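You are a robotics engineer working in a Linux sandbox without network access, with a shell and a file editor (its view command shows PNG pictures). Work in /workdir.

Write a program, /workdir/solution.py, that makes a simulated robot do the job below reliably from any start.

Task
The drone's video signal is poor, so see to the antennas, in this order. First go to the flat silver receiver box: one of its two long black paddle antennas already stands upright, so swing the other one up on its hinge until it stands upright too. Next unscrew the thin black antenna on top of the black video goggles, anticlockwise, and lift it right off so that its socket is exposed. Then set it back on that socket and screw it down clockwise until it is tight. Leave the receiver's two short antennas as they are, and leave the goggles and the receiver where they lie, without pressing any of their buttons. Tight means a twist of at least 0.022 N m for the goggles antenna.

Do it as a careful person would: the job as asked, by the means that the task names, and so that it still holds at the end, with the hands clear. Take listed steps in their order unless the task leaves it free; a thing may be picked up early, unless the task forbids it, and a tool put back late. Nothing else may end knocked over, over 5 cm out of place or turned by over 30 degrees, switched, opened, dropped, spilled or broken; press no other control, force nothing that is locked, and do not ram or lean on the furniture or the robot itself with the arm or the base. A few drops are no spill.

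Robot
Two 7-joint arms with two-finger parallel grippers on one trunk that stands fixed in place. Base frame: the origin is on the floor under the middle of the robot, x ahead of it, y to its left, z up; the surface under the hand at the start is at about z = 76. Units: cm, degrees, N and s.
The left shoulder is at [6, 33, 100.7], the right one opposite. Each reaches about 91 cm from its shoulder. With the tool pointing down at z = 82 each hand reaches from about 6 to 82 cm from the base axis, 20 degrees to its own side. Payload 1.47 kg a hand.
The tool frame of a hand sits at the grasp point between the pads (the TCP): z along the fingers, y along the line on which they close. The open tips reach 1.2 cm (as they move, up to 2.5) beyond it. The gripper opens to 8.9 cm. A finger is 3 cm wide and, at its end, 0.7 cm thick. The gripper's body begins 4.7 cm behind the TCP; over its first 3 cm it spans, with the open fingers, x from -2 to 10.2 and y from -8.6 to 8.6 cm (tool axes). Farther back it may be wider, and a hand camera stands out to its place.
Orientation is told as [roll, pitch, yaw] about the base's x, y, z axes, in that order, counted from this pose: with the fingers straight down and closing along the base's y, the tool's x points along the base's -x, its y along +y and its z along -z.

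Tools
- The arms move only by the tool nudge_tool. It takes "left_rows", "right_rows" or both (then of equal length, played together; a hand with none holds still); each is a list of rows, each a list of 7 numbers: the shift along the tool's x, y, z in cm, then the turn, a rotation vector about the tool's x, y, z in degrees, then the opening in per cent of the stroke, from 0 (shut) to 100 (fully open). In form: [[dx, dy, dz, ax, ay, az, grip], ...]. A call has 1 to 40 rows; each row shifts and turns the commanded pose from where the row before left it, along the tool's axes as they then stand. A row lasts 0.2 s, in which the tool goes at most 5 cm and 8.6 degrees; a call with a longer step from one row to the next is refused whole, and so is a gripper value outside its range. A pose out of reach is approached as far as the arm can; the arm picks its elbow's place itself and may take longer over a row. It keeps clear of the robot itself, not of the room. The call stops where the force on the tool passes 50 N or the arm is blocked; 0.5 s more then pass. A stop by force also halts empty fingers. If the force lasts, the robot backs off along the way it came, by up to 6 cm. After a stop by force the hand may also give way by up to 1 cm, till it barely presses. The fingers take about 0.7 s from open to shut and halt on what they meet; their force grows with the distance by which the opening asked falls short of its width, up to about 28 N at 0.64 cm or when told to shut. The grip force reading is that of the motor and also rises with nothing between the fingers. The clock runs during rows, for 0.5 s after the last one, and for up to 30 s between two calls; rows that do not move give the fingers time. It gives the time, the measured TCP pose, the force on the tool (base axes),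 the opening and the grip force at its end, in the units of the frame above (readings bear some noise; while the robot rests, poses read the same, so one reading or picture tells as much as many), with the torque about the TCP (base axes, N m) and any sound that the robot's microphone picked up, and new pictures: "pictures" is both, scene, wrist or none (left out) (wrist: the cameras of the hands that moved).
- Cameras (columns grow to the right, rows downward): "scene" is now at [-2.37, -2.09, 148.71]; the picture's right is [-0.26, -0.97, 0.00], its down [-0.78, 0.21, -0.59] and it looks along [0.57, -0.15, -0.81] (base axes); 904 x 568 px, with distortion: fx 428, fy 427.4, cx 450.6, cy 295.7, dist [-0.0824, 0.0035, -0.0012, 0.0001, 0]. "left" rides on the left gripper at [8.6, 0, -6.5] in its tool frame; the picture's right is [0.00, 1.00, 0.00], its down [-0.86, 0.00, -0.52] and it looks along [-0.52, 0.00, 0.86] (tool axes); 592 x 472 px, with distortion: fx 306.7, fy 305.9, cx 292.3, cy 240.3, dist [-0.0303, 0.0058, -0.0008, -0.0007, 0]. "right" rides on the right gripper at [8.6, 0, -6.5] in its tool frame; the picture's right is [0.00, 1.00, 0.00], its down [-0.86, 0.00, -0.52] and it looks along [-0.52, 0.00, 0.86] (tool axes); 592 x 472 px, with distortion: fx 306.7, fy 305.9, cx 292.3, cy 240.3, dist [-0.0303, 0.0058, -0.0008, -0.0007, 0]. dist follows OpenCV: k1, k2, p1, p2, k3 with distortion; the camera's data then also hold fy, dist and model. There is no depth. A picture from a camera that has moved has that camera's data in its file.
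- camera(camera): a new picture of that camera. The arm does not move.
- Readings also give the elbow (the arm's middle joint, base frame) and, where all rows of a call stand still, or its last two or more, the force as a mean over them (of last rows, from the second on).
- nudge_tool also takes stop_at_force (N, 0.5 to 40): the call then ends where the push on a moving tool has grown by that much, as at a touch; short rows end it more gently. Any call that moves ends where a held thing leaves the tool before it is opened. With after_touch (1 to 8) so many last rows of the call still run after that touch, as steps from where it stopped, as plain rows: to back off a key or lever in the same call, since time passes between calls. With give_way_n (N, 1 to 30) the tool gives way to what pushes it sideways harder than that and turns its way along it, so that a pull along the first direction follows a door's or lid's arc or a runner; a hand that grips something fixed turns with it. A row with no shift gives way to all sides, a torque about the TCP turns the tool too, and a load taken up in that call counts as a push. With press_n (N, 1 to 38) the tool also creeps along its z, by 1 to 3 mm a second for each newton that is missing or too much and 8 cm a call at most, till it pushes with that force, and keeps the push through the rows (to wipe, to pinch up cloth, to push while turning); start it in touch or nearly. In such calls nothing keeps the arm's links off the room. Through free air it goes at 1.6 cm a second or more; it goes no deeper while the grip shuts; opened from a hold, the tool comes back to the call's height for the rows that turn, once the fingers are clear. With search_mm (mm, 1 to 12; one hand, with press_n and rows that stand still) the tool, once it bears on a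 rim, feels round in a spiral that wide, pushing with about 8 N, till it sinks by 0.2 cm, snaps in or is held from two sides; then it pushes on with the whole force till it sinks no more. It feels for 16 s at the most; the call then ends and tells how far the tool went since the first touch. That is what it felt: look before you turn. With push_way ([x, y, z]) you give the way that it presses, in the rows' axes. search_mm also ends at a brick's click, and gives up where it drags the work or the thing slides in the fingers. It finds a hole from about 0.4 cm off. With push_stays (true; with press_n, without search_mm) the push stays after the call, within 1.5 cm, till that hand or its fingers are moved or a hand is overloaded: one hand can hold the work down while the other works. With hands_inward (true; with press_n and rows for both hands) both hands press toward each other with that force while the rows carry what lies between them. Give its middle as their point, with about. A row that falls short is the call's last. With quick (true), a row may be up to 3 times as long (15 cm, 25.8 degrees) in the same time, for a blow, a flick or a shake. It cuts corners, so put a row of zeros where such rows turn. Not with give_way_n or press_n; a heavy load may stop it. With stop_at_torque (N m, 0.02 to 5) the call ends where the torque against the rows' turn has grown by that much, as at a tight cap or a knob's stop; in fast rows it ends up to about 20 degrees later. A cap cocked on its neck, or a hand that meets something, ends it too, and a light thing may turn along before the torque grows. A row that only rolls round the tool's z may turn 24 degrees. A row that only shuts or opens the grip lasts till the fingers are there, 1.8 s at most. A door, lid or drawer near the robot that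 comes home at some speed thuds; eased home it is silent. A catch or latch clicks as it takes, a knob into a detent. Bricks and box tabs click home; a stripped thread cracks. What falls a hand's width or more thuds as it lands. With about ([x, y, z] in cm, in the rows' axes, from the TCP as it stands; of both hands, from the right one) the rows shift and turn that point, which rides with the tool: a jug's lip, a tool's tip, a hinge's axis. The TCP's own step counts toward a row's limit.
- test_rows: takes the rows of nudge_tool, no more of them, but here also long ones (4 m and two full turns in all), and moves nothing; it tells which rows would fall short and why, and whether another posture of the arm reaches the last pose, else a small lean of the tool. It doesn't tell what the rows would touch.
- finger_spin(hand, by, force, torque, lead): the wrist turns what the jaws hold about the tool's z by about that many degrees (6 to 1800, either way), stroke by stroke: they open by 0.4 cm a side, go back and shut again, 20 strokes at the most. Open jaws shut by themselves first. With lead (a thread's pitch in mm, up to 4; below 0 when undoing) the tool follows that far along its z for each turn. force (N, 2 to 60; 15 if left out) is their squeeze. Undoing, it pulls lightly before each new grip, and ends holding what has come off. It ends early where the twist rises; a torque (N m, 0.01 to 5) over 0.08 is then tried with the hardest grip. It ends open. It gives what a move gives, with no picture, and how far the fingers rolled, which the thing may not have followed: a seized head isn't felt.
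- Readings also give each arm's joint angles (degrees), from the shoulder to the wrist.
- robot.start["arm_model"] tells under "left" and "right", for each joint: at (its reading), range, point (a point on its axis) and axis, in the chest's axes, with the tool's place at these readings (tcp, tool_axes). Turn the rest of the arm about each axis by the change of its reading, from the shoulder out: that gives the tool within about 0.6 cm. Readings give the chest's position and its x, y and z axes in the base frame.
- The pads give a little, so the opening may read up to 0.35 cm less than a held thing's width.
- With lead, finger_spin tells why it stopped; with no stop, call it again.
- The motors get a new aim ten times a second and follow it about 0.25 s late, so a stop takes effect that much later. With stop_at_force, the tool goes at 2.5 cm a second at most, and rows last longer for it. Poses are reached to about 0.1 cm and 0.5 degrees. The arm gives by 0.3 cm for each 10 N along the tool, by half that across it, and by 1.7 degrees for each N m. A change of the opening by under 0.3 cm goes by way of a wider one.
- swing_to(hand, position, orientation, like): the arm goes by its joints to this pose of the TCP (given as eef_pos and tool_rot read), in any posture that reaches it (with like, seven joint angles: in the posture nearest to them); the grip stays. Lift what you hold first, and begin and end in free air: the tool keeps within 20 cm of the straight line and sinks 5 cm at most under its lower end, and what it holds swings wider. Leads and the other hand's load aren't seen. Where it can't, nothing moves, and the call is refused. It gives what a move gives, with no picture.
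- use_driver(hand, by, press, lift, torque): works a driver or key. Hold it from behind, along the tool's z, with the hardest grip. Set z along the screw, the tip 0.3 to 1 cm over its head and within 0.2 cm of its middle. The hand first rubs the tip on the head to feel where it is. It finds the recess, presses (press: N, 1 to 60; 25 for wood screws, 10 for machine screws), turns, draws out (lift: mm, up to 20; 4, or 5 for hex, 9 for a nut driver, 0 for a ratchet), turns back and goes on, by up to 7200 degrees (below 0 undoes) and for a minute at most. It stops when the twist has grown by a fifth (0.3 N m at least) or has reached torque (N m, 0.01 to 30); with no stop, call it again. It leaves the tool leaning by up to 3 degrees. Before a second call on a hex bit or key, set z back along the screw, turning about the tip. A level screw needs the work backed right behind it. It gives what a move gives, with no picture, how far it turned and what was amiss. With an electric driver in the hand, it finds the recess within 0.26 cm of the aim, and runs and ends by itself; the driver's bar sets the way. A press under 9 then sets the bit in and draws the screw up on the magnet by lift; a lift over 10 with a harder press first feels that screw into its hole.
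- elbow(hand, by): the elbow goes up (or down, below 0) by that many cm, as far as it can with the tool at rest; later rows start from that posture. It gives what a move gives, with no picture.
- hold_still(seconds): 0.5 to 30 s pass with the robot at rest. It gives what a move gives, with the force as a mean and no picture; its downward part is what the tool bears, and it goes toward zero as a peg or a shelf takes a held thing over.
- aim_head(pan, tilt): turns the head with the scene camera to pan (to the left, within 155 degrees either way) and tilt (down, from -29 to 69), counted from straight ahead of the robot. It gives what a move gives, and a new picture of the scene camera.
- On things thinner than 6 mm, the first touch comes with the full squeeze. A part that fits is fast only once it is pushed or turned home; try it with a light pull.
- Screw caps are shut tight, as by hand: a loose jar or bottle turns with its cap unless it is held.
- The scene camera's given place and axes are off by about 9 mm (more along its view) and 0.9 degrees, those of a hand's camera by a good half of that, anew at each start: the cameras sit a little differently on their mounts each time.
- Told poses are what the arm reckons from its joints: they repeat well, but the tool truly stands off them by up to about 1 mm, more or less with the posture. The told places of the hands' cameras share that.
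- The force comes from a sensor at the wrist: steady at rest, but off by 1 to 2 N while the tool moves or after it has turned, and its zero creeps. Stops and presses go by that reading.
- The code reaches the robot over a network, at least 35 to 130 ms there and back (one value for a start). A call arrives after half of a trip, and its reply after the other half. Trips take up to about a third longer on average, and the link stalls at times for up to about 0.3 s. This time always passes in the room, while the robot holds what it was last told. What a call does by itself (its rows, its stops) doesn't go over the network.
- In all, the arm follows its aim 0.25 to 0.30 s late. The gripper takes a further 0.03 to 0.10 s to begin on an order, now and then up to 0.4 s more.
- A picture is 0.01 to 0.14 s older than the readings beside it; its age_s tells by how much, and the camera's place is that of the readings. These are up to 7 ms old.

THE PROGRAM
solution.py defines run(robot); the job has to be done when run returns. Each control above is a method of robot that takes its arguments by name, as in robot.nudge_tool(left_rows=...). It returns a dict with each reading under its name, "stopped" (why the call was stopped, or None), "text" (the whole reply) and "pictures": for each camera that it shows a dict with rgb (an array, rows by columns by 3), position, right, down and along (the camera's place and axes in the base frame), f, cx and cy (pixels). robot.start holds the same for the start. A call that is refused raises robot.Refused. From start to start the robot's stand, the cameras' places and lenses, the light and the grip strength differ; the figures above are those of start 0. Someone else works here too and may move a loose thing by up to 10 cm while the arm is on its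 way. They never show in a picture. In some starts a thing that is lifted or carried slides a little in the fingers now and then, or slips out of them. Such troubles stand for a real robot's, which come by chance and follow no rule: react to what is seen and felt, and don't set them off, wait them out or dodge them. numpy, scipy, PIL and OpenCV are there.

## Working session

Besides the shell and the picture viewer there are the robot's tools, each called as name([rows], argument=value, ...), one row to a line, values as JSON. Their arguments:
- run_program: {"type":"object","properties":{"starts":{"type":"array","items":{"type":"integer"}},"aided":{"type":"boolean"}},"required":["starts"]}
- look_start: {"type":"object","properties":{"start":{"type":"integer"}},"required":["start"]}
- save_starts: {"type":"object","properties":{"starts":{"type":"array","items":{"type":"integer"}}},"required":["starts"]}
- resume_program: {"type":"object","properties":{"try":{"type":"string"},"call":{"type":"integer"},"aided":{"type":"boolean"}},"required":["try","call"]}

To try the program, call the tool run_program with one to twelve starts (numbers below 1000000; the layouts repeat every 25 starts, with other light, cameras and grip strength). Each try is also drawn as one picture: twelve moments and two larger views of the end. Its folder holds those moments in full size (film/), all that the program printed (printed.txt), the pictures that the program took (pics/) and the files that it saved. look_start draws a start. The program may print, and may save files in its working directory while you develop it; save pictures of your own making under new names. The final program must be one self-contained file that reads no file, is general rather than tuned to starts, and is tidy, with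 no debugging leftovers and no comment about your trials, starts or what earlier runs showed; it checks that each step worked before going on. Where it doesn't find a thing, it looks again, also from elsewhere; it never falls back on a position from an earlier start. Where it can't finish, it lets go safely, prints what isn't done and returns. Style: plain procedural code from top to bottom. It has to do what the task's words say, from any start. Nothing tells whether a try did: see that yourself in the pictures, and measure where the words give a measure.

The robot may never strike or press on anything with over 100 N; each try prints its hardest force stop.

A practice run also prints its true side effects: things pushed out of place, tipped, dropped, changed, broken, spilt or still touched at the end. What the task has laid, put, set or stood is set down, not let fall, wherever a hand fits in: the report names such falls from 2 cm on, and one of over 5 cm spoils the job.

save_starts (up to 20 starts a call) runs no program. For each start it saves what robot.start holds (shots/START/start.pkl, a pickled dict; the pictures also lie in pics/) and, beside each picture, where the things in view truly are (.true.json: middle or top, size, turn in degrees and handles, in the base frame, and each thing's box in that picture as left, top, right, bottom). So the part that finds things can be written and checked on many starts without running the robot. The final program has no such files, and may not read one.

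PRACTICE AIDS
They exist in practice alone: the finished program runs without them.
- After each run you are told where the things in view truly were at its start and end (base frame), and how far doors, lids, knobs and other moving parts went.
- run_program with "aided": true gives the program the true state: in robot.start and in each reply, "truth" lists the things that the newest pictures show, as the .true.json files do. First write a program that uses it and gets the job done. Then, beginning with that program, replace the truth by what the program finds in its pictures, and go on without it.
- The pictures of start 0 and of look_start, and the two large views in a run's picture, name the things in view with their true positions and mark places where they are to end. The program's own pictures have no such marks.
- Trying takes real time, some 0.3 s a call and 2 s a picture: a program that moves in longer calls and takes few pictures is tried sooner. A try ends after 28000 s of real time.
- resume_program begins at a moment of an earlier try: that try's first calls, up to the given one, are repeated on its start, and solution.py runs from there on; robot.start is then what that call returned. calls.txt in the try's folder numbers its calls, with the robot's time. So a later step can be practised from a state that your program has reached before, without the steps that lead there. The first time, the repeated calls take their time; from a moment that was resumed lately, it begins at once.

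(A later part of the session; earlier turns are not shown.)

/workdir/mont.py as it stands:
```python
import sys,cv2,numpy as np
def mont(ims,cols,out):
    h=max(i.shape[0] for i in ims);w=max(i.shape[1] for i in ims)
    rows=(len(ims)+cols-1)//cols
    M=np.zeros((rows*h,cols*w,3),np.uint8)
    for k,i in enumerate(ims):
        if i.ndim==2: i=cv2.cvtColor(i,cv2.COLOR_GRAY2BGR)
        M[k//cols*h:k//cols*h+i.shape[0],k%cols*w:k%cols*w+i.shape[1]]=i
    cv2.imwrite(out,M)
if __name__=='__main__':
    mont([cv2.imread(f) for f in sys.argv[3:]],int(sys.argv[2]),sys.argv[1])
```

View /workdir/v/a.png

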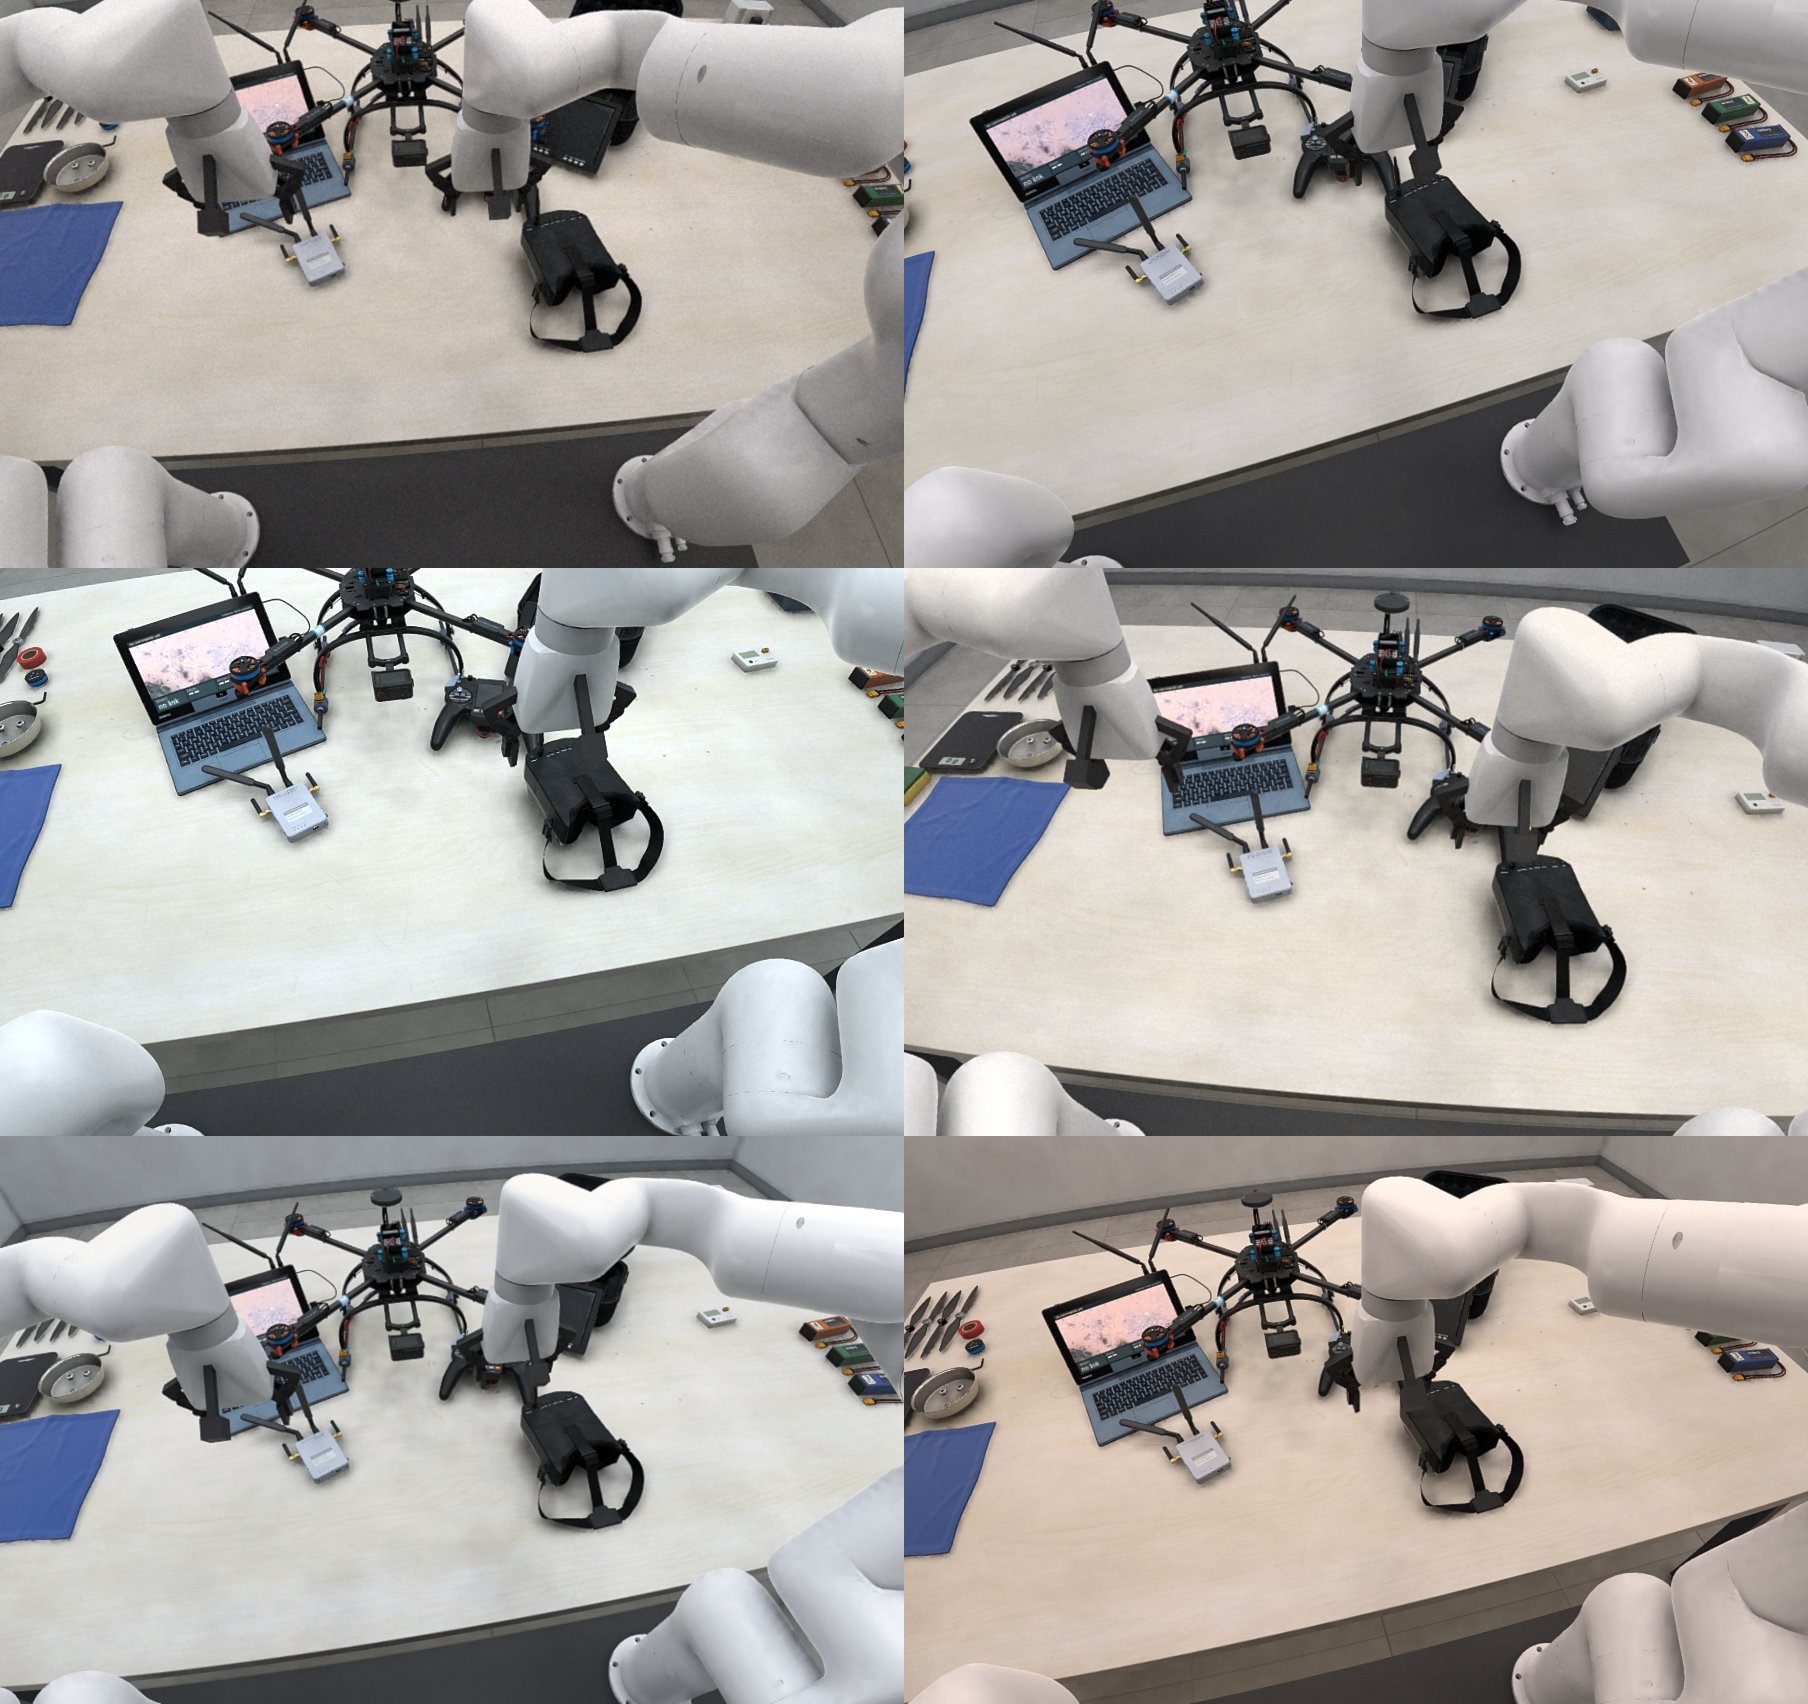

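```bash
cd /workdir; python3 -c "
import pickle,json,glob
for i in range(12):
    s=pickle.load(open(f'shots/{i}/start.pkl','rb'))
    t={x['name']:x for x in json.load(open(f'shots/{i}/pics/000_scene.true.json'))['things']}
    print(i,'L',s['left_eef_pos'],s['left_tool_rot'],'R',s['right_eef_pos'],s['right_tool_rot'],s['head pan, tilt'],s['chest position'], s['pictures']['scene']['f'],s['pictures']['left']['f'],s['pictures']['right']['f'])
    for n,x in t.items():
        if 'button' in n or 'stick' in n: continue
        print('     ',n,{k:v for k,v in x.items() if k in('centre','axis','pivot','now','shut_open','yaw','foot_top_z','size')})
"
```

```text
0 L [34.5, 61.17, 109.09] [0.0, 0.0, 0.0] R [59.5, -27.47, 99.93] [0.0, 0.0, 0.0] [-15.0, 53.6] [0.02, -0.01, 100.68] 428.0 306.7 306.7
      first receiver paddle antenna {'centre': [68.6, 26.1, 78.7], 'axis': [0.94, -0.35, 0.0], 'pivot': [66.3, 20.1, 77.1], 'now': 13.7, 'shut_open': [14.0, 90.0]}
      video goggles {'centre': [53.1, -32.3, 80.3], 'size': [18.4, 18.2, 9.0], 'yaw': -79.0, 'foot_top_z': [75.8, 84.8]}
      goggles antenna {'centre': [59.1, -26.6, 88.5], 'size': [1.2, 2.3, 7.9], 'yaw': -79.0, 'foot_top_z': [84.5, 92.4]}
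      front right motor {'centre': [73.7, -27.3, 97.0], 'axis': [0.0, 0.0, 1.0], 'pivot': [73.7, -27.3, 97.7], 'now': -0.0, 'shut_open': [0.0, 360.0]}
1 L [40.95, 21.51, 104.76] [0.0, 0.0, 0.0] R [45.16, -10.18, 99.73] [0.0, -0.1, 0.0] [-4.8, 56.8] [-0.0, -0.0, 100.68] 468.2 306.7 306.7
      first receiver paddle antenna {'centre': [63.6, 31.1, 78.7], 'axis': [0.94, -0.35, 0.0], 'pivot': [61.3, 25.1, 77.1], 'now': 13.7, 'shut_open': [14.0, 90.0]}
      video goggles {'centre': [48.1, -27.3, 80.3], 'size': [18.4, 18.2, 9.0], 'yaw': -79.0, 'foot_top_z': [75.8, 84.8]}
      goggles antenna {'centre': [54.1, -21.6, 88.5], 'size': [1.2, 2.3, 7.9], 'yaw': -79.0, 'foot_top_z': [84.5, 92.4]}
      front right motor {'centre': [68.7, -22.3, 97.0], 'axis': [0.0, 0.0, 1.0], 'pivot': [68.7, -22.3, 97.7], 'now': -0.0, 'shut_open': [0.0, 360.0]}
      first goggles side strap {'centre': [34.6, -21.2, 77.7]}
      action camera {'centre': [68.1, 0.7, 90.1], 'size': [6.6, 3.7, 4.6], 'yaw': -90.0, 'foot_top_z': [88.3, 92.0]}
      goggles top strap {'centre': [37.6, -29.0, 80.2]}
2 L [34.39, 61.25, 102.88] [-0.1, 0.0, 0.0] R [41.63, -20.28, 104.06] [0.0, -0.1, 0.0] [-17.2, 57.0] [0.0, 0.01, 100.69] 496.8 306.7 306.7
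      first receiver paddle antenna {'centre': [63.6, 26.1, 78.7], 'axis': [0.94, -0.35, 0.0], 'pivot': [61.3, 20.1, 77.1], 'now': 13.7, 'shut_open': [14.0, 90.0]}
      video goggles {'centre': [48.1, -32.3, 80.3], 'size': [18.4, 18.2, 9.0], 'yaw': -79.0, 'foot_top_z': [75.8, 84.8]}
      goggles antenna {'centre': [54.1, -26.6, 88.5], 'size': [1.2, 2.3, 7.9], 'yaw': -79.0, 'foot_top_z': [84.5, 92.4]}
      goggles top strap {'centre': [37.6, -34.0, 80.2]}
      first goggles side strap {'centre': [34.6, -26.2, 77.7]}
      front right motor {'centre': [68.7, -27.3, 97.0], 'axis': [0.0, 0.0, 1.0], 'pivot': [68.7, -27.3, 97.7], 'now': -0.0, 'shut_open': [0.0, 360.0]}
      goggles head pad {'centre': [32.7, -34.9, 76.3], 'size': [5.7, 4.2, 0.7], 'yaw': -87.0, 'foot_top_z': [76.0, 76.7]}
3 L [34.47, 61.16, 107.8] [0.0, 0.0, 0.0] R [41.38, -20.79, 103.37] [0.1, -0.1, 0.0] [-9.8, 56.2] [0.0, 0.02, 100.7] 535.8 306.7 306.7
      first receiver paddle antenna {'centre': [68.6, 26.1, 78.7], 'axis': [0.94, -0.35, 0.0], 'pivot': [66.3, 20.1, 77.1], 'now': 13.7, 'shut_open': [14.0, 90.0]}
      video goggles {'centre': [53.1, -32.3, 80.3], 'size': [18.4, 18.2, 9.0], 'yaw': -79.0, 'foot_top_z': [75.8, 84.8]}
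      goggles antenna {'centre': [59.1, -26.6, 88.5], 'size': [1.2, 2.3, 7.9], 'yaw': -79.0, 'foot_top_z': [84.5, 92.4]}
      first goggles side strap {'centre': [39.6, -26.2, 77.7]}
      goggles top strap {'centre': [42.6, -34.0, 80.2]}
      goggles head pad {'centre': [37.7, -34.9, 76.3], 'size': [5.7, 4.2, 0.7], 'yaw': -87.0, 'foot_top_z': [76.0, 76.7]}
      front right motor {'centre': [73.7, -27.3, 97.0], 'axis': [0.0, 0.0, 1.0], 'pivot': [73.7, -27.3, 97.7], 'now': -0.0, 'shut_open': [0.0, 360.0]}
      second goggles side strap {'centre': [42.4, -42.1, 77.4]}
      action camera {'centre': [73.1, -4.3, 90.1], 'size': [6.6, 3.7, 4.6], 'yaw': -90.0, 'foot_top_z': [88.3, 92.0]}
4 L [45.14, 30.91, 107.33] [0.0, 0.0, 0.0] R [43.89, -14.66, 101.65] [0.1, 0.0, -0.1] [4.1, 50.5] [0.01, 0.02, 100.7] 521.7 306.7 306.7
      first receiver paddle antenna {'centre': [63.6, 31.1, 78.7], 'axis': [0.94, -0.35, 0.0], 'pivot': [61.3, 25.1, 77.1], 'now': 13.7, 'shut_open': [14.0, 90.0]}
      video goggles {'centre': [48.1, -27.3, 80.3], 'size': [18.4, 18.2, 9.0], 'yaw': -79.0, 'foot_top_z': [75.8, 84.8]}
      goggles antenna {'centre': [54.1, -21.6, 88.5], 'size': [1.2, 2.3, 7.9], 'yaw': -79.0, 'foot_top_z': [84.5, 92.4]}
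      front right motor {'centre': [68.7, -22.3, 97.0], 'axis': [0.0, 0.0, 1.0], 'pivot': [68.7, -22.3, 97.7], 'now': -0.0, 'shut_open': [0.0, 360.0]}
      first goggles side strap {'centre': [34.6, -21.2, 77.7]}
      goggles top strap {'centre': [37.6, -29.0, 80.2]}
      front left motor {'centre': [68.7, 23.7, 97.0], 'axis': [0.0, 0.0, 1.0], 'pivot': [68.7, 23.7, 97.7], 'now': -0.0, 'shut_open': [0.0, 360.0]}
5 L [42.29, 18.75, 103.39] [0.0, 0.0, -0.1] R [46.5, -19.13, 101.21] [0.1, -0.1, 0.0] [-8.8, 50.6] [-0.0, 0.0, 100.7] 460.3 306.7 306.7
      first receiver paddle antenna {'centre': [63.6, 26.1, 78.7], 'axis': [0.94, -0.35, 0.0], 'pivot': [61.3, 20.1, 77.1], 'now': 13.7, 'shut_open': [14.0, 90.0]}
      video goggles {'centre': [48.1, -32.3, 80.3], 'size': [18.4, 18.2, 9.0], 'yaw': -79.0, 'foot_top_z': [75.8, 84.8]}
      goggles antenna {'centre': [54.1, -26.6, 88.5], 'size': [1.2, 2.3, 7.9], 'yaw': -79.0, 'foot_top_z': [84.5, 92.4]}
      front right motor {'centre': [68.7, -27.3, 97.0], 'axis': [0.0, 0.0, 1.0], 'pivot': [68.7, -27.3, 97.7], 'now': -0.0, 'shut_open': [0.0, 360.0]}
      goggles top strap {'centre': [37.6, -34.0, 80.2]}
      first goggles side strap {'centre': [34.6, -26.2, 77.7]}
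      front left motor {'centre': [68.7, 18.7, 97.0], 'axis': [0.0, 0.0, 1.0], 'pivot': [68.7, 18.7, 97.7], 'now': -0.0, 'shut_open': [0.0, 360.0]}
6 L [34.44, 61.16, 105.15] [0.0, 0.1, 0.1] R [43.13, -16.82, 102.75] [0.0, 0.0, 0.0] [-13.5, 49.9] [-0.01, 0.01, 100.7] 466.0 306.7 306.7
      first receiver paddle antenna {'centre': [68.6, 26.1, 78.7], 'axis': [0.94, -0.35, 0.0], 'pivot': [66.3, 20.1, 77.1], 'now': 13.7, 'shut_open': [14.0, 90.0]}
      video goggles {'centre': [53.1, -32.3, 80.3], 'size': [18.4, 18.2, 9.0], 'yaw': -79.0, 'foot_top_z': [75.8, 84.8]}
      goggles antenna {'centre': [59.1, -26.6, 88.5], 'size': [1.2, 2.3, 7.9], 'yaw': -79.0, 'foot_top_z': [84.5, 92.4]}
      first goggles side strap {'centre': [39.6, -26.2, 77.7]}
      goggles top strap {'centre': [42.6, -34.0, 80.2]}
      goggles head pad {'centre': [37.7, -34.9, 76.3], 'size': [5.7, 4.2, 0.7], 'yaw': -87.0, 'foot_top_z': [76.0, 76.7]}
      action camera {'centre': [73.1, -4.3, 90.1], 'size': [6.6, 3.7, 4.6], 'yaw': -90.0, 'foot_top_z': [88.3, 92.0]}
      second goggles side strap {'centre': [42.4, -42.1, 77.4]}
7 L [46.21, 23.69, 99.61] [0.0, 0.0, 0.0] R [43.8, -14.99, 103.52] [0.1, -0.1, 0.0] [-12.2, 49.4] [0.01, -0.0, 100.7] 458.0 306.7 306.7
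      first receiver paddle antenna {'centre': [63.6, 31.1, 78.7], 'axis': [0.94, -0.35, 0.0], 'pivot': [61.3, 25.1, 77.1], 'now': 13.7, 'shut_open': [14.0, 90.0]}
      video goggles {'centre': [48.1, -27.3, 80.3], 'size': [18.4, 18.2, 9.0], 'yaw': -79.0, 'foot_top_z': [75.8, 84.8]}
      goggles antenna {'centre': [54.1, -21.6, 88.5], 'size': [1.2, 2.3, 7.9], 'yaw': -79.0, 'foot_top_z': [84.5, 92.4]}
      front left motor {'centre': [68.7, 23.7, 97.0], 'axis': [0.0, 0.0, 1.0], 'pivot': [68.7, 23.7, 97.7], 'now': -0.0, 'shut_open': [0.0, 360.0]}
      second receiver paddle antenna {'centre': [62.7, 22.0, 83.9], 'axis': [-0.3, -0.95, 0.0], 'pivot': [62.7, 22.0, 77.1], 'now': 90.0, 'shut_open': [13.0, 90.0]}
      video receiver {'centre': [56.0, 20.6, 77.0], 'size': [10.1, 13.1, 2.0], 'yaw': -66.0, 'foot_top_z': [76.0, 78.0]}
      first receiver stub antenna {'centre': [56.7, 26.8, 77.2], 'axis': [0.4, -0.92, 0.0], 'pivot': [54.9, 26.0, 77.1], 'now': -0.0, 'shut_open': [0.0, 90.0]}
      receiver power switch {'centre': [52.9, 15.0, 77.1], 'axis': [0.92, 0.4, 0.0], 'now': 0.0, 'shut_open': [0.0, 0.7]}
      front right motor {'centre': [68.7, -22.3, 97.0], 'axis': [0.0, 0.0, 1.0], 'pivot': [68.7, -22.3, 97.7], 'now': -0.0, 'shut_open': [0.0, 360.0]}
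8 L [38.78, 25.32, 109.05] [0.0, 0.0, 0.0] R [43.41, -15.99, 101.63] [0.0, 0.0, 0.0] [-12.3, 43.1] [0.0, 0.01, 100.7] 532.0 306.7 306.7
      first receiver paddle antenna {'centre': [68.6, 31.1, 78.7], 'axis': [0.94, -0.35, 0.0], 'pivot': [66.3, 25.1, 77.1], 'now': 13.7, 'shut_open': [14.0, 90.0]}
      video goggles {'centre': [53.1, -27.3, 80.3], 'size': [18.4, 18.2, 9.0], 'yaw': -79.0, 'foot_top_z': [75.8, 84.8]}
      goggles antenna {'centre': [59.1, -21.6, 88.5], 'size': [1.2, 2.3, 7.9], 'yaw': -79.0, 'foot_top_z': [84.5, 92.4]}
      first goggles side strap {'centre': [39.6, -21.2, 77.7]}
      goggles top strap {'centre': [42.6, -29.0, 80.2]}
      goggles head pad {'centre': [37.7, -29.9, 76.3], 'size': [5.7, 4.2, 0.7], 'yaw': -87.0, 'foot_top_z': [76.0, 76.7]}
      second goggles side strap {'centre': [42.4, -37.1, 77.4]}
      action camera {'centre': [73.1, 0.7, 90.1], 'size': [6.6, 3.7, 4.6], 'yaw': -90.0, 'foot_top_z': [88.3, 92.0]}
9 L [42.77, 17.63, 107.89] [0.0, 0.0, 0.0] R [37.28, -12.0, 106.93] [0.0, 0.0, 0.0] [-13.0, 40.3] [-0.0, -0.0, 100.7] 455.8 306.7 306.7
      first receiver paddle antenna {'centre': [68.6, 26.1, 78.7], 'axis': [0.94, -0.35, 0.0], 'pivot': [66.3, 20.1, 77.1], 'now': 13.7, 'shut_open': [14.0, 90.0]}
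      video goggles {'centre': [53.1, -32.3, 80.3], 'size': [18.4, 18.2, 9.0], 'yaw': -79.0, 'foot_top_z': [75.8, 84.8]}
      goggles antenna {'centre': [59.1, -26.6, 88.5], 'size': [1.2, 2.3, 7.9], 'yaw': -79.0, 'foot_top_z': [84.5, 92.4]}
      first goggles side strap {'centre': [39.6, -26.2, 77.7]}
      front left motor {'centre': [73.7, 18.7, 97.0], 'axis': [0.0, 0.0, 1.0], 'pivot': [73.7, 18.7, 97.7], 'now': -0.0, 'shut_open': [0.0, 360.0]}
      second receiver paddle antenna {'centre': [67.7, 17.0, 83.9], 'axis': [-0.3, -0.95, 0.0], 'pivot': [67.7, 17.0, 77.1], 'now': 90.0, 'shut_open': [13.0, 90.0]}
      goggles top strap {'centre': [42.6, -34.0, 80.2]}
      video receiver {'centre': [61.0, 15.6, 77.0], 'size': [10.1, 13.1, 2.0], 'yaw': -66.0, 'foot_top_z': [76.0, 78.0]}
      first receiver stub antenna {'centre': [61.7, 21.8, 77.2], 'axis': [0.4, -0.92, 0.0], 'pivot': [59.9, 21.0, 77.1], 'now': -0.0, 'shut_open': [0.0, 90.0]}
      goggles head pad {'centre': [37.7, -34.9, 76.3], 'size': [5.7, 4.2, 0.7], 'yaw': -87.0, 'foot_top_z': [76.0, 76.7]}
      second receiver stub antenna {'centre': [66.2, 12.1, 77.2], 'axis': [0.4, -0.92, 0.0], 'pivot': [64.4, 11.3, 77.1], 'now': -0.0, 'shut_open': [0.0, 90.0]}
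      action camera {'centre': [73.1, -4.3, 90.1], 'size': [6.6, 3.7, 4.6], 'yaw': -90.0, 'foot_top_z': [88.3, 92.0]}
10 L [46.97, 25.42, 100.6] [0.0, -0.1, 0.0] R [43.93, -14.79, 106.07] [0.0, -0.1, -0.1] [7.7, 60.2] [-0.02, 0.01, 100.72] 501.2 306.7 306.7
      first receiver paddle antenna {'centre': [63.6, 31.1, 78.7], 'axis': [0.94, -0.35, 0.0], 'pivot': [61.3, 25.1, 77.1], 'now': 13.7, 'shut_open': [14.0, 90.0]}
      video goggles {'centre': [48.1, -27.3, 80.3], 'size': [18.4, 18.2, 9.0], 'yaw': -79.0, 'foot_top_z': [75.8, 84.8]}
      goggles antenna {'centre': [54.1, -21.6, 88.5], 'size': [1.2, 2.3, 7.9], 'yaw': -79.0, 'foot_top_z': [84.5, 92.4]}
      front left motor {'centre': [68.7, 23.7, 97.0], 'axis': [0.0, 0.0, 1.0], 'pivot': [68.7, 23.7, 97.7], 'now': -0.0, 'shut_open': [0.0, 360.0]}
      second receiver paddle antenna {'centre': [62.7, 22.0, 83.9], 'axis': [-0.3, -0.95, 0.0], 'pivot': [62.7, 22.0, 77.1], 'now': 90.0, 'shut_open': [13.0, 90.0]}
      first receiver stub antenna {'centre': [56.7, 26.8, 77.2], 'axis': [0.4, -0.92, 0.0], 'pivot': [54.9, 26.0, 77.1], 'now': -0.0, 'shut_open': [0.0, 90.0]}
      video receiver {'centre': [56.0, 20.6, 77.0], 'size': [10.1, 13.1, 2.0], 'yaw': -66.0, 'foot_top_z': [76.0, 78.0]}
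      front right motor {'centre': [68.7, -22.3, 97.0], 'axis': [0.0, 0.0, 1.0], 'pivot': [68.7, -22.3, 97.7], 'now': -0.0, 'shut_open': [0.0, 360.0]}
      second receiver stub antenna {'centre': [61.2, 17.1, 77.2], 'axis': [0.4, -0.92, 0.0], 'pivot': [59.4, 16.3, 77.1], 'now': -0.0, 'shut_open': [0.0, 90.0]}
      goggles top strap {'centre': [37.6, -29.0, 80.2]}
      first goggles side strap {'centre': [34.6, -21.2, 77.7]}
11 L [40.78, 21.83, 104.41] [0.0, 0.0, -0.1] R [42.5, -18.52, 102.52] [-0.2, -0.1, 0.1] [-19.1, 45.4] [0.01, 0.01, 100.69] 457.8 306.7 306.7
      first receiver paddle antenna {'centre': [63.6, 26.1, 78.7], 'axis': [0.94, -0.35, 0.0], 'pivot': [61.3, 20.1, 77.1], 'now': 13.7, 'shut_open': [14.0, 90.0]}
      video goggles {'centre': [48.1, -32.3, 80.3], 'size': [18.4, 18.2, 9.0], 'yaw': -79.0, 'foot_top_z': [75.8, 84.8]}
      goggles antenna {'centre': [54.1, -26.6, 88.5], 'size': [1.2, 2.3, 7.9], 'yaw': -79.0, 'foot_top_z': [84.5, 92.4]}
      first goggles side strap {'centre': [34.6, -26.2, 77.7]}
      goggles top strap {'centre': [37.6, -34.0, 80.2]}
      front right motor {'centre': [68.7, -27.3, 97.0], 'axis': [0.0, 0.0, 1.0], 'pivot': [68.7, -27.3, 97.7], 'now': -0.0, 'shut_open': [0.0, 360.0]}
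      front left motor {'centre': [68.7, 18.7, 97.0], 'axis': [0.0, 0.0, 1.0], 'pivot': [68.7, 18.7, 97.7], 'now': -0.0, 'shut_open': [0.0, 360.0]}
      second receiver paddle antenna {'centre': [62.7, 17.0, 83.9], 'axis': [-0.3, -0.95, 0.0], 'pivot': [62.7, 17.0, 77.1], 'now': 90.0, 'shut_open': [13.0, 90.0]}
```

```bash
cd /workdir; python3 -c "
from mont import *
mont([cv2.imread(f'shots/{i}/pics/000_{c}.png') for i,c in [(1,'left'),(5,'left'),(4,'left'),(1,'right'),(3,'right'),(4,'right')]],3,'v/a.png')
"
```

```text
(no output)
```

View /workdir/v/a.png

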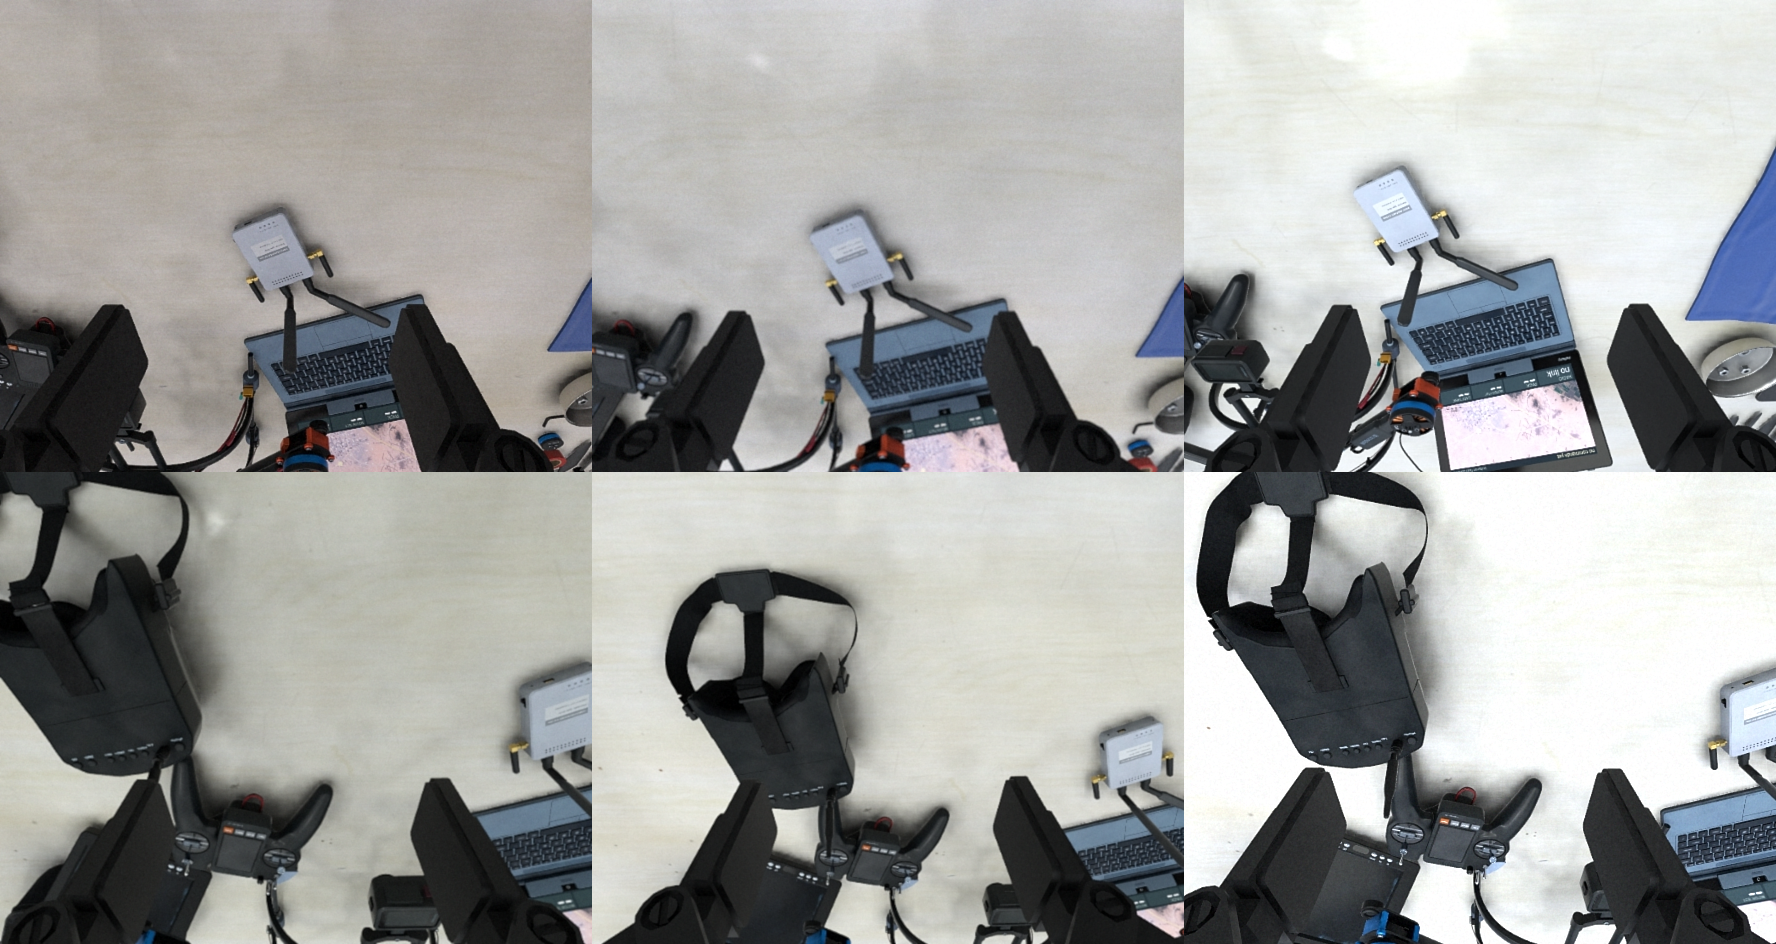

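```bash
cd /workdir; cat > base.py <<'E'
import numpy as np, cv2, pickle
from scipy.spatial.transform import Rotation as Rot
DOWN = np.diag([-1.0, 1.0, -1.0])
UP = np.array([0, 0, 1.0])
S = {}
def unit(v):
    v = np.asarray(v, float); return v / np.linalg.norm(v)
def rpy(r, p, y):
    return Rot.from_euler('xyz', [r, p, y], degrees=True).as_matrix() @ DOWN
def to_rpy(R):
    return Rot.from_matrix(R @ DOWN).as_euler('xyz', degrees=True)
def pose(h):
    r = S['r']; return np.array(r[h + '_eef_pos']), rpy(*r[h + '_tool_rot'])
def note(r):
    S['r'] = r; return r
def show(h, tag=''):
    r = S['r']
    print(tag, 't', r['clock'], 'p', r[h+'_eef_pos'], 'r', r[h+'_tool_rot'], 'F', r[h+'_ft_force'], 'M', r[h+'_moment'], 'w', r[h+'_width'], 'g', r[h+'_grip_force'], 'j7', r[h+'_joint angles'][6], 'stop', r['stopped'], [l for l in r['text'].split('\n') if not l.startswith(('left_', 'right_', 'chest', 'clock', 'head'))])
def rows_through(h, poses, grip, step=4.0, turn=8.0):
    p, R = pose(h); rows = []
    for q, Q in poses:
        rv = Rot.from_matrix(R.T @ Q).as_rotvec()
        n = int(max(1, np.ceil(np.linalg.norm(q - p) / step), np.ceil(np.degrees(np.linalg.norm(rv)) / turn)))
        for k in range(n):
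            Rk = R @ Rot.from_rotvec(rv * k / n).as_matrix()
            rows.append([float(x) for x in [*(Rk.T @ (q - p) / n), *np.degrees(rv / n), grip]])
        p, R = np.array(q, float), Q
    return rows
def go(robot, h, poses, grip, step=4.0, turn=8.0, still=0, **kw):
    rows = rows_through(h, [(np.array(p, float), R) for p, R in poses], grip, step, turn) + [[0]*6+[grip]]*still
    for i in range(0, len(rows), 40):
        r = note(robot.nudge_tool(**{h + '_rows': rows[i:i + 40]}, **kw))
        if r['stopped']: break
    return r
SH = []
def snap(robot, c, tag=''):
    r = robot.camera(camera=c)
    SH.append(dict(tag=tag, cam=c, pic=r['pictures'][c], truth=r.get('truth'), r={k: v for k, v in S['r'].items() if k not in ('pictures', 'truth', 'arm_model')}))
    pickle.dump(SH, open('shots.pkl', 'wb'))
    return r['pictures'][c]
CAM = np.array([8.6, 0, -6.5]); LOOK = np.array([-0.5185, 0, 0.855])
def view(target, R, dist):
    return np.array(target) - R @ (CAM + LOOK * dist), R
def truth(robot, name):
    t = robot.start['truth']
    t = t['things'] if isinstance(t, dict) else t
    return [x for x in t if x['name'] == name][0]
E
cat > e1.py <<'E'
def run(robot):
    note(robot.start)
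    print(type(robot.start['truth']))
    a = np.array(truth(robot, 'goggles antenna')['centre'])
    pv = np.array(truth(robot, 'first receiver paddle antenna')['pivot'])
    h = 'right'
    p, R = pose(h)
    go(robot, h, [([45, -27, 104], R)], 100); show(h)
    for k, (P, R) in enumerate([(a + [0, 0, 7.5], rpy(0, 0, 0)), (a + [0, 0, 2], rpy(0, 0, 0)), (a + [0, 0, 2], rpy(0, 0, -80)), (a + [0, 0, 7.5], rpy(0, 0, -80)), (a + [-1, 5, 6], rpy(0, -35, -80)), (a + [0, 0, 9], rpy(0, 0, -40))]):
        go(robot, h, [(P, R)], 100, still=2); show(h); snap(robot, h)
    go(robot, h, [([40, -40, 108], rpy(0, 0, 0))], 100); show(h)
    h = 'left'
    go(robot, h, [([45, 25, 104], rpy(0, 0, 0))], 100); show(h)
    for k, (P, R) in enumerate([(pv + [-7, 1, 16], rpy(0, 0, 0)), (pv + [-6, 4, 8], rpy(0, -15, -20)), (pv + [-5, 8, 8], rpy(0, -20, -20)), (pv + [-2, 11, 9], rpy(0, -20, -70))]):
        go(robot, h, [(P, R)], 100, still=2); show(h); snap(robot, h)
    snap(robot, 'scene')
    go(robot, h, [([40, 40, 104], rpy(0, 0, 0))], 100); show(h)
    r = robot.camera(camera='scene'); print(r.keys(), r['text'])
    r = robot.test_rows(left_rows=[[-60,0,0,0,0,0,100]]); print(r)
    r = robot.test_rows(left_rows=[[-6,0,0,0,0,0,100]]); print(r)
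E
cat base.py e1.py > solution.py
```

```text
(no output)
```

run_program(starts=[0], aided=true)

```text
start 0: the program ran to its end; ended at 31 s after 28 calls; force stops 0; side effects: none; picture: runs/002_start0/film.png
truly, at the start (base frame, cm): first receiver paddle antenna middle [68.6, 26.1, 78.7], turned to 13.7 degrees (shut 14.0, open 90.0); video goggles middle [53.1, -32.3, 80.3], turned -79.0 degrees; goggles antenna middle [59.1, -26.6, 88.5], turned -79.0 degrees; front right motor middle [73.7, -27.3, 97.0], turned to -0.0 degrees (shut 0.0, open 360.0); goggles power button middle [59.1, -28.8, 84.2], slid to -0.0 (shut 0.0, open 0.1); goggles search button middle [58.4, -25.5, 84.3], slid to -0.0 (shut 0.0, open 0.1); goggles channel up button middle [59.4, -30.0, 84.2], slid to -0.0 (shut 0.0, open 0.1); goggles band up button middle [59.7, -31.1, 84.2], slid to -0.0 (shut 0.0, open 0.1); goggles menu button middle [59.9, -32.2, 84.2], slid to -0.0 (shut 0.0, open 0.1); goggles band down button middle [60.3, -34.2, 84.2], slid to -0.0 (shut 0.0, open 0.1); goggles channel down button middle [60.6, -35.7, 84.2], slid to -0.0 (shut 0.0, open 0.1); transmitter power button middle [73.2, -23.3, 81.7], slid to -0.0 (shut 0.0, open 0.1); transmitter bind button middle [73.6, -22.0, 81.7], slid to -0.0 (shut 0.0, open 0.1); pitch stick middle [76.7, -28.7, 83.0], turned to 0.0 degrees (shut 0.0, open 25.0); transmitter beeper button middle [74.0, -20.7, 81.7], slid to -0.0 (shut 0.0, open 0.1); transmitter calibrate button middle [74.4, -19.3, 81.7], slid to -0.0 (shut 0.0, open 0.1)
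truly, at the end (base frame, cm): first receiver paddle antenna middle [68.6, 26.1, 78.7], turned to 13.7 degrees (shut 14.0, open 90.0); video goggles middle [53.1, -32.3, 80.3], turned -79.0 degrees; goggles top strap middle [42.6, -34.0, 80.2], its own corners [[44.8, -34.6, 84.3], [44.7, -32.2, 84.3], [39.7, -33.6, 76.3], [40.2, -35.9, 76.3]], 61% lying open; goggles antenna middle [59.1, -26.6, 88.5], turned -79.0 degrees; second goggles side strap middle [42.4, -42.1, 77.4], its own corners [[47.1, -42.7, 81.5], [48.5, -41.7, 79.8], [38.5, -37.7, 76.3], [36.2, -38.2, 76.3]], 76% lying open; goggles channel down button middle [60.6, -35.7, 84.2], slid to -0.0 (shut 0.0, open 0.1); goggles band down button middle [60.3, -34.2, 84.2], slid to -0.0 (shut 0.0, open 0.1); goggles head pad middle [37.7, -34.9, 76.3], turned -87.0 degrees; goggles search button middle [58.4, -25.5, 84.3], slid to -0.0 (shut 0.0, open 0.1); first goggles side strap middle [39.6, -26.2, 77.7], its own corners [[45.1, -25.1, 79.5], [43.8, -25.2, 81.6], [35.7, -31.9, 76.3], [38.1, -31.9, 76.3]], 59% lying open; front right motor middle [73.7, -27.3, 97.0], turned to -0.0 degrees (shut 0.0, open 360.0); first receiver stub antenna middle [61.7, 21.8, 77.2], turned to -0.0 degrees (shut 0.0, open 90.0); front left motor middle [73.7, 18.7, 97.0], turned to -0.0 degrees (shut 0.0, open 360.0); second receiver paddle antenna middle [67.7, 17.0, 83.9], turned to 90.0 degrees (shut 13.0, open 90.0); video receiver middle [61.0, 15.6, 77.0], turned -66.0 degrees
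truly, parts that move: first receiver paddle antenna turns from 14 (shut) to 90 (open) degrees: 13.7 at the start, 13.7 to 13.7 on the way, 13.7 at the end; front right motor turns from 0 (shut) to 360 (open) degrees: -0 at the start, -0 to -0 on the way, -0 at the end; goggles power button slides from 0 (shut) to 1 (open) mm: -0 at the start, -0 to -0 on the way, -0 at the end; goggles search button slides from 0 (shut) to 1 (open) mm: -0 at the start, -0 to -0 on the way, -0 at the end; goggles channel up button slides from 0 (shut) to 1 (open) mm: -0 at the start, -0 to -0 on the way, -0 at the end; goggles band up button slides from 0 (shut) to 1 (open) mm: -0 at the start, -0 to -0 on the way, -0 at the end; goggles menu button slides from 0 (shut) to 1 (open) mm: -0 at the start, -0 to -0 on the way, -0 at the end; goggles band down button slides from 0 (shut) to 1 (open) mm: -0 at the start, -0 to -0 on the way, -0 at the end
top_z': [84.5, 92.4]}, {'name': 'second goggles side strap', 'centre': [42.4, -42.1, 77.4], 'corners': [[48.5, -41.7, 79.8], [36.2, -38.2, 76.3], [36.2, -38.2, 76.3], [45.2, -45.1, 78.6]], 'top_z': 81.5, 'own_corners': [[47.1, -42.7, 81.5], [48.5, -41.7, 79.8], [38.5, -37.7, 76.3], [36.2, -38.2, 76.3]], 'lies_open': 0.76}, {'name': 'goggles channel down button', 'centre': [60.6, -35.7, 84.2], 'handles': [[60.6, -35.7, 84.4]], 'moves': 'slides', 'axis': [0.0, 0.0, -1.0], 'now': -0.0, 'shut_open': [0.0, 0.1]}, {'name': 'goggles band down button', 'centre': [60.3, -34.2, 84.2], 'handles': [[60.3, -34.2, 84.4]], 'moves': 'slides', 'axis': [0.0, 0.0, -1.0], 'now': -0.0, 'shut_open': [0.0, 0.1]}, {'name': 'goggles menu button', 'centre': [59.9, -32.2, 84.2], 'handles': [[59.9, -32.2, 84.4]], 'moves': 'slides', 'axis': [0.0, 0.0, -1.0], 'now': -0.0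, 'shut_open': [0.0, 0.1]}, {'name': 'goggles band up button', 'centre': [59.7, -31.1, 84.2], 'handles': [[59.7, -31.1, 84.4]], 'moves': 'slides', 'axis': [0.0, 0.0, -1.0], 'now': -0.0, 'shut_open': [0.0, 0.1]}, {'name': 'goggles head pad', 'centre': [37.7, -34.9, 76.3], 'size': [5.7, 4.2, 0.7], 'yaw': -87.0, 'tilt': 0, 'foot_top_z': [76.0, 76.7]}, {'name': 'goggles channel up button', 'centre': [59.4, -30.0, 84.2], 'handles': [[59.4, -30.0, 84.4]], 'moves': 'slides', 'axis': [0.0, 0.0, -1.0], 'now': -0.0, 'shut_open': [0.0, 0.1]}, {'name': 'goggles power button', 'centre': [59.1, -28.8, 84.2], 'handles': [[59.1, -28.8, 84.4]], 'moves': 'slides', 'axis': [0.0, 0.0, -1.0], 'now': -0.0, 'shut_open': [0.0, 0.1]}, {'name': 'goggles search button', 'centre': [58.4, -25.5, 84.3], 'handles': [[58.4, -25.5, 84.4]], 'moves': 'slides', 'axis': [0.0, 0.0, -1.0], 'now': -0.0, 'shut_open': [0.0, 0.1]}, {'name': 'first goggles side strap', 'centre': [39.6, -26.2, 77.7], 'corners': [[45.1, -25.1, 79.5], [40.5, -23.3, 79.4], [35.7, -31.9, 76.3], [36.9, -31.9, 76.3]], 'top_z': 81.6, 'own_corners': [[45.1, -25.1, 79.5], [43.8, -25.2, 81.6], [35.7, -31.9, 76.3], [38.1, -31.9, 76.3]], 'lies_open': 0.59}, {'name': 'front right motor', 'centre': [73.7, -27.3, 97.0], 'handles': [[73.7, -27.3, 96.9]], 'moves': 'turns', 'axis': [0.0, 0.0, 1.0], 'pivot': [73.7, -27.3, 97.7], 'now': -0.0, 'shut_open': [0.0, 360.0]}, {'name': 'first receiver stub antenna', 'centre': [61.7, 21.8, 77.2], 'handles': [[61.8, 21.9, 77.2]], 'moves': 'turns', 'axis': [0.4, -0.92, 0.0], 'pivot': [59.9, 21.0, 77.1], 'now': -0.0, 'shut_open': [0.0, 90.0]}], 'pictures': {}}
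```

```bash
cd /workdir; d=runs/002_start0; ls $d $d/pics $d/film; cut -c1-420 $d/printed.txt; python3 mont.py v/a.png 3 $d/pics/*right.png;  python3 mont.py v/b.png 2 $d/pics/*left.png
```

```text
runs/002_start0:
calls.txt
film
film.png
pics
printed.txt
shots.pkl
solution.py

runs/002_start0/film:
00_0s.png
01_5s.png
02_5s.png
03_10s.png
04_17s.png
05_17s.png
06_24s.png
07_24s.png
08_28s.png
09_31s.png
10_31s.png
11_31s.png

runs/002_start0/pics:
000_left.json
000_left.png
000_right.json
000_right.png
000_scene.json
000_scene.png
003_right.json
003_right.png
006_right.json
006_right.png
008_right.json
008_right.png
010_right.json
010_right.png
013_right.json
013_right.png
015_right.json
015_right.png
020_left.json
020_left.png
023_left.json
023_left.png
025_left.json
025_left.png
027_left.json
027_left.png
028_scene.json
028_scene.png
030_scene.json
030_scene.png
<class 'list'>
 t 1.5 p [45.03, -26.91, 103.99] r [0.0, -0.3, 0.0] F [-0.1, 0.0, 0.3] M [0.0, 0.01, 0.0] w 8.87 g 0.1 j7 -147.3 stop None ["right joints allow a turn about the tool's z of: [340.0, -60.0]"]
 t 3.5 p [59.1, -26.65, 95.95] r [0.0, 0.1, 0.0] F [0.0, -0.2, -0.1] M [0.03, 0.0, 0.0] w 8.87 g 0.1 j7 -154.2 stop None ["right joints allow a turn about the tool's z of: [340.0, -40.0]"]
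 t 5.1 p [59.03, -26.59, 90.5] r [0.0, 0.2, 0.0] F [0.0, -0.2, 0.1] M [0.03, 0.0, -0.01] w 8.87 g 0.0 j7 -151.6 stop None ["right joints allow a turn about the tool's z of: [350.0, -40.0]"]
 t 8.5 p [59.13, -26.64, 90.5] r [-0.1, 0.1, -80.0] F [-1.5, 1.1, 0.6] M [-0.22, -0.19, 0.08] w 8.87 g 0.0 j7 -79.5 stop None ["right joints allow a turn about the tool's z of: [270.0, -120.0]"]
 t 10.1 p [59.1, -26.61, 96.05] r [0.2, -0.1, -79.9] F [-1.4, 0.9, 0.4] M [-0.19, -0.17, 0.09] w 8.87 g 0.1 j7 -81.5 stop None ["right joints allow a turn about the tool's z of: [260.0, -120.0]"]
 t 12.2 p [58.12, -21.58, 94.43] r [-0.3, -35.0, -80.1] F [-1.3, 0.8, 0.3] M [-0.14, -0.12, 0.17] w 8.87 g 0.1 j7 -52.1 stop None ["right joints allow a turn about the tool's z of: [230.0, -130.0]"]
 t 14.8 p [59.06, -26.58, 97.56] r [0.3, -0.1, -39.9] F [-0.7, 0.4, 0.2] M [-0.08, -0.08, 0.04] w 8.87 g 0.2 j7 -120.4 stop None ["right joints allow a turn about the tool's z of: [300.0, -80.0]"]
 t 17.1 p [40.03, -40.0, 107.99] r [-0.2, 0.0, 0.1] F [-0.4, 0.4, 0.0] M [-0.04, -0.04, -0.01] w 8.87 g 0.0 j7 -175.2 stop None ["right joints allow a turn about the tool's z of: [360.0, -60.0]"]
 t 19.8 p [45.01, 25.07, 103.97] r [0.0, 0.1, 0.2] F [-0.1, 0.0, -0.3] M [-0.01, -0.01, 0.01] w 8.87 g 0.1 j7 175.3 stop None ["left joints allow a turn about the tool's z of: [360.0, -40.0]"]
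 t 21.8 p [59.38, 21.0, 93.15] r [0.0, 0.0, 0.1] F [0.1, 0.6, 0.0] M [-0.09, 0.02, 0.0] w 8.87 g 0.1 j7 168.4 stop None ["left joints allow a turn about the tool's z of: [360.0, -20.0]"]
 t 23.8 p [60.33, 24.08, 85.12] r [0.2, -15.1, -20.3] F [0.7, -0.2, -0.3] M [0.02, 0.09, 0.01] w 8.87 g 0.0 j7 133.7 stop None ["left joints allow a turn about the tool's z of: [330.0, -50.0]"]
 t 25.4 p [61.32, 28.15, 85.15] r [0.0, -20.0, -20.2] F [0.3, 0.1, -0.5] M [-0.02, 0.02, -0.01] w 8.87 g 0.0 j7 123.1 stop None ["left joints allow a turn about the tool's z of: [320.0, -60.0]"]
 t 28.0 p [64.25, 31.08, 85.99] r [-0.1, -20.2, -69.7] F [1.3, -0.9, -1.4] M [0.05, 0.16, -0.05] w 8.87 g 0.2 j7 74.4 stop None ["left joints allow a turn about the tool's z of: [260.0, -110.0]"]
 t 30.9 p [39.97, 40.02, 103.98] r [-0.1, -0.4, -0.2] F [0.3, 0.3, -0.5] M [-0.04, 0.05, 0.0] w 8.87 g 0.0 j7 174.9 stop None ["left joints allow a turn about the tool's z of: [360.0, 0.0]"]
dict_keys(['stopped', 'text', 'taken', 'truth', 'pictures']) taken
{'stopped': None, 'text': 'left hand would fall short: row 1 (row 1: joint 1 at its end (1 is at the shoulder); short by 28.2 cm and 0.0 degrees; no clear posture reaches the last pose from here)', 'left hand would fall short': 'row 1 (row 1: joint 1 at its end (1 is at the shoulder); short by 28.2 cm and 0.0 degrees; no clear posture reaches the last pose from here)', 'truth': [{'name': 'first receiver paddle antenn
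{'stopped': None, 'text': 'every row is in reach', 'every row is in reach': '', 'truth': [{'name': 'first receiver paddle antenna', 'centre': [68.6, 26.1, 78.7], 'handles': [[68.8, 26.8, 78.8]], 'moves': 'turns', 'axis': [0.94, -0.35, 0.0], 'pivot': [66.3, 20.1, 77.1], 'now': 13.7, 'shut_open': [14.0, 90.0]}, {'name': 'video goggles', 'centre': [53.1, -32.3, 80.3], 'size': [18.4, 18.2, 9.0], 'yaw': -79.0, 'tilt': 0, 
```

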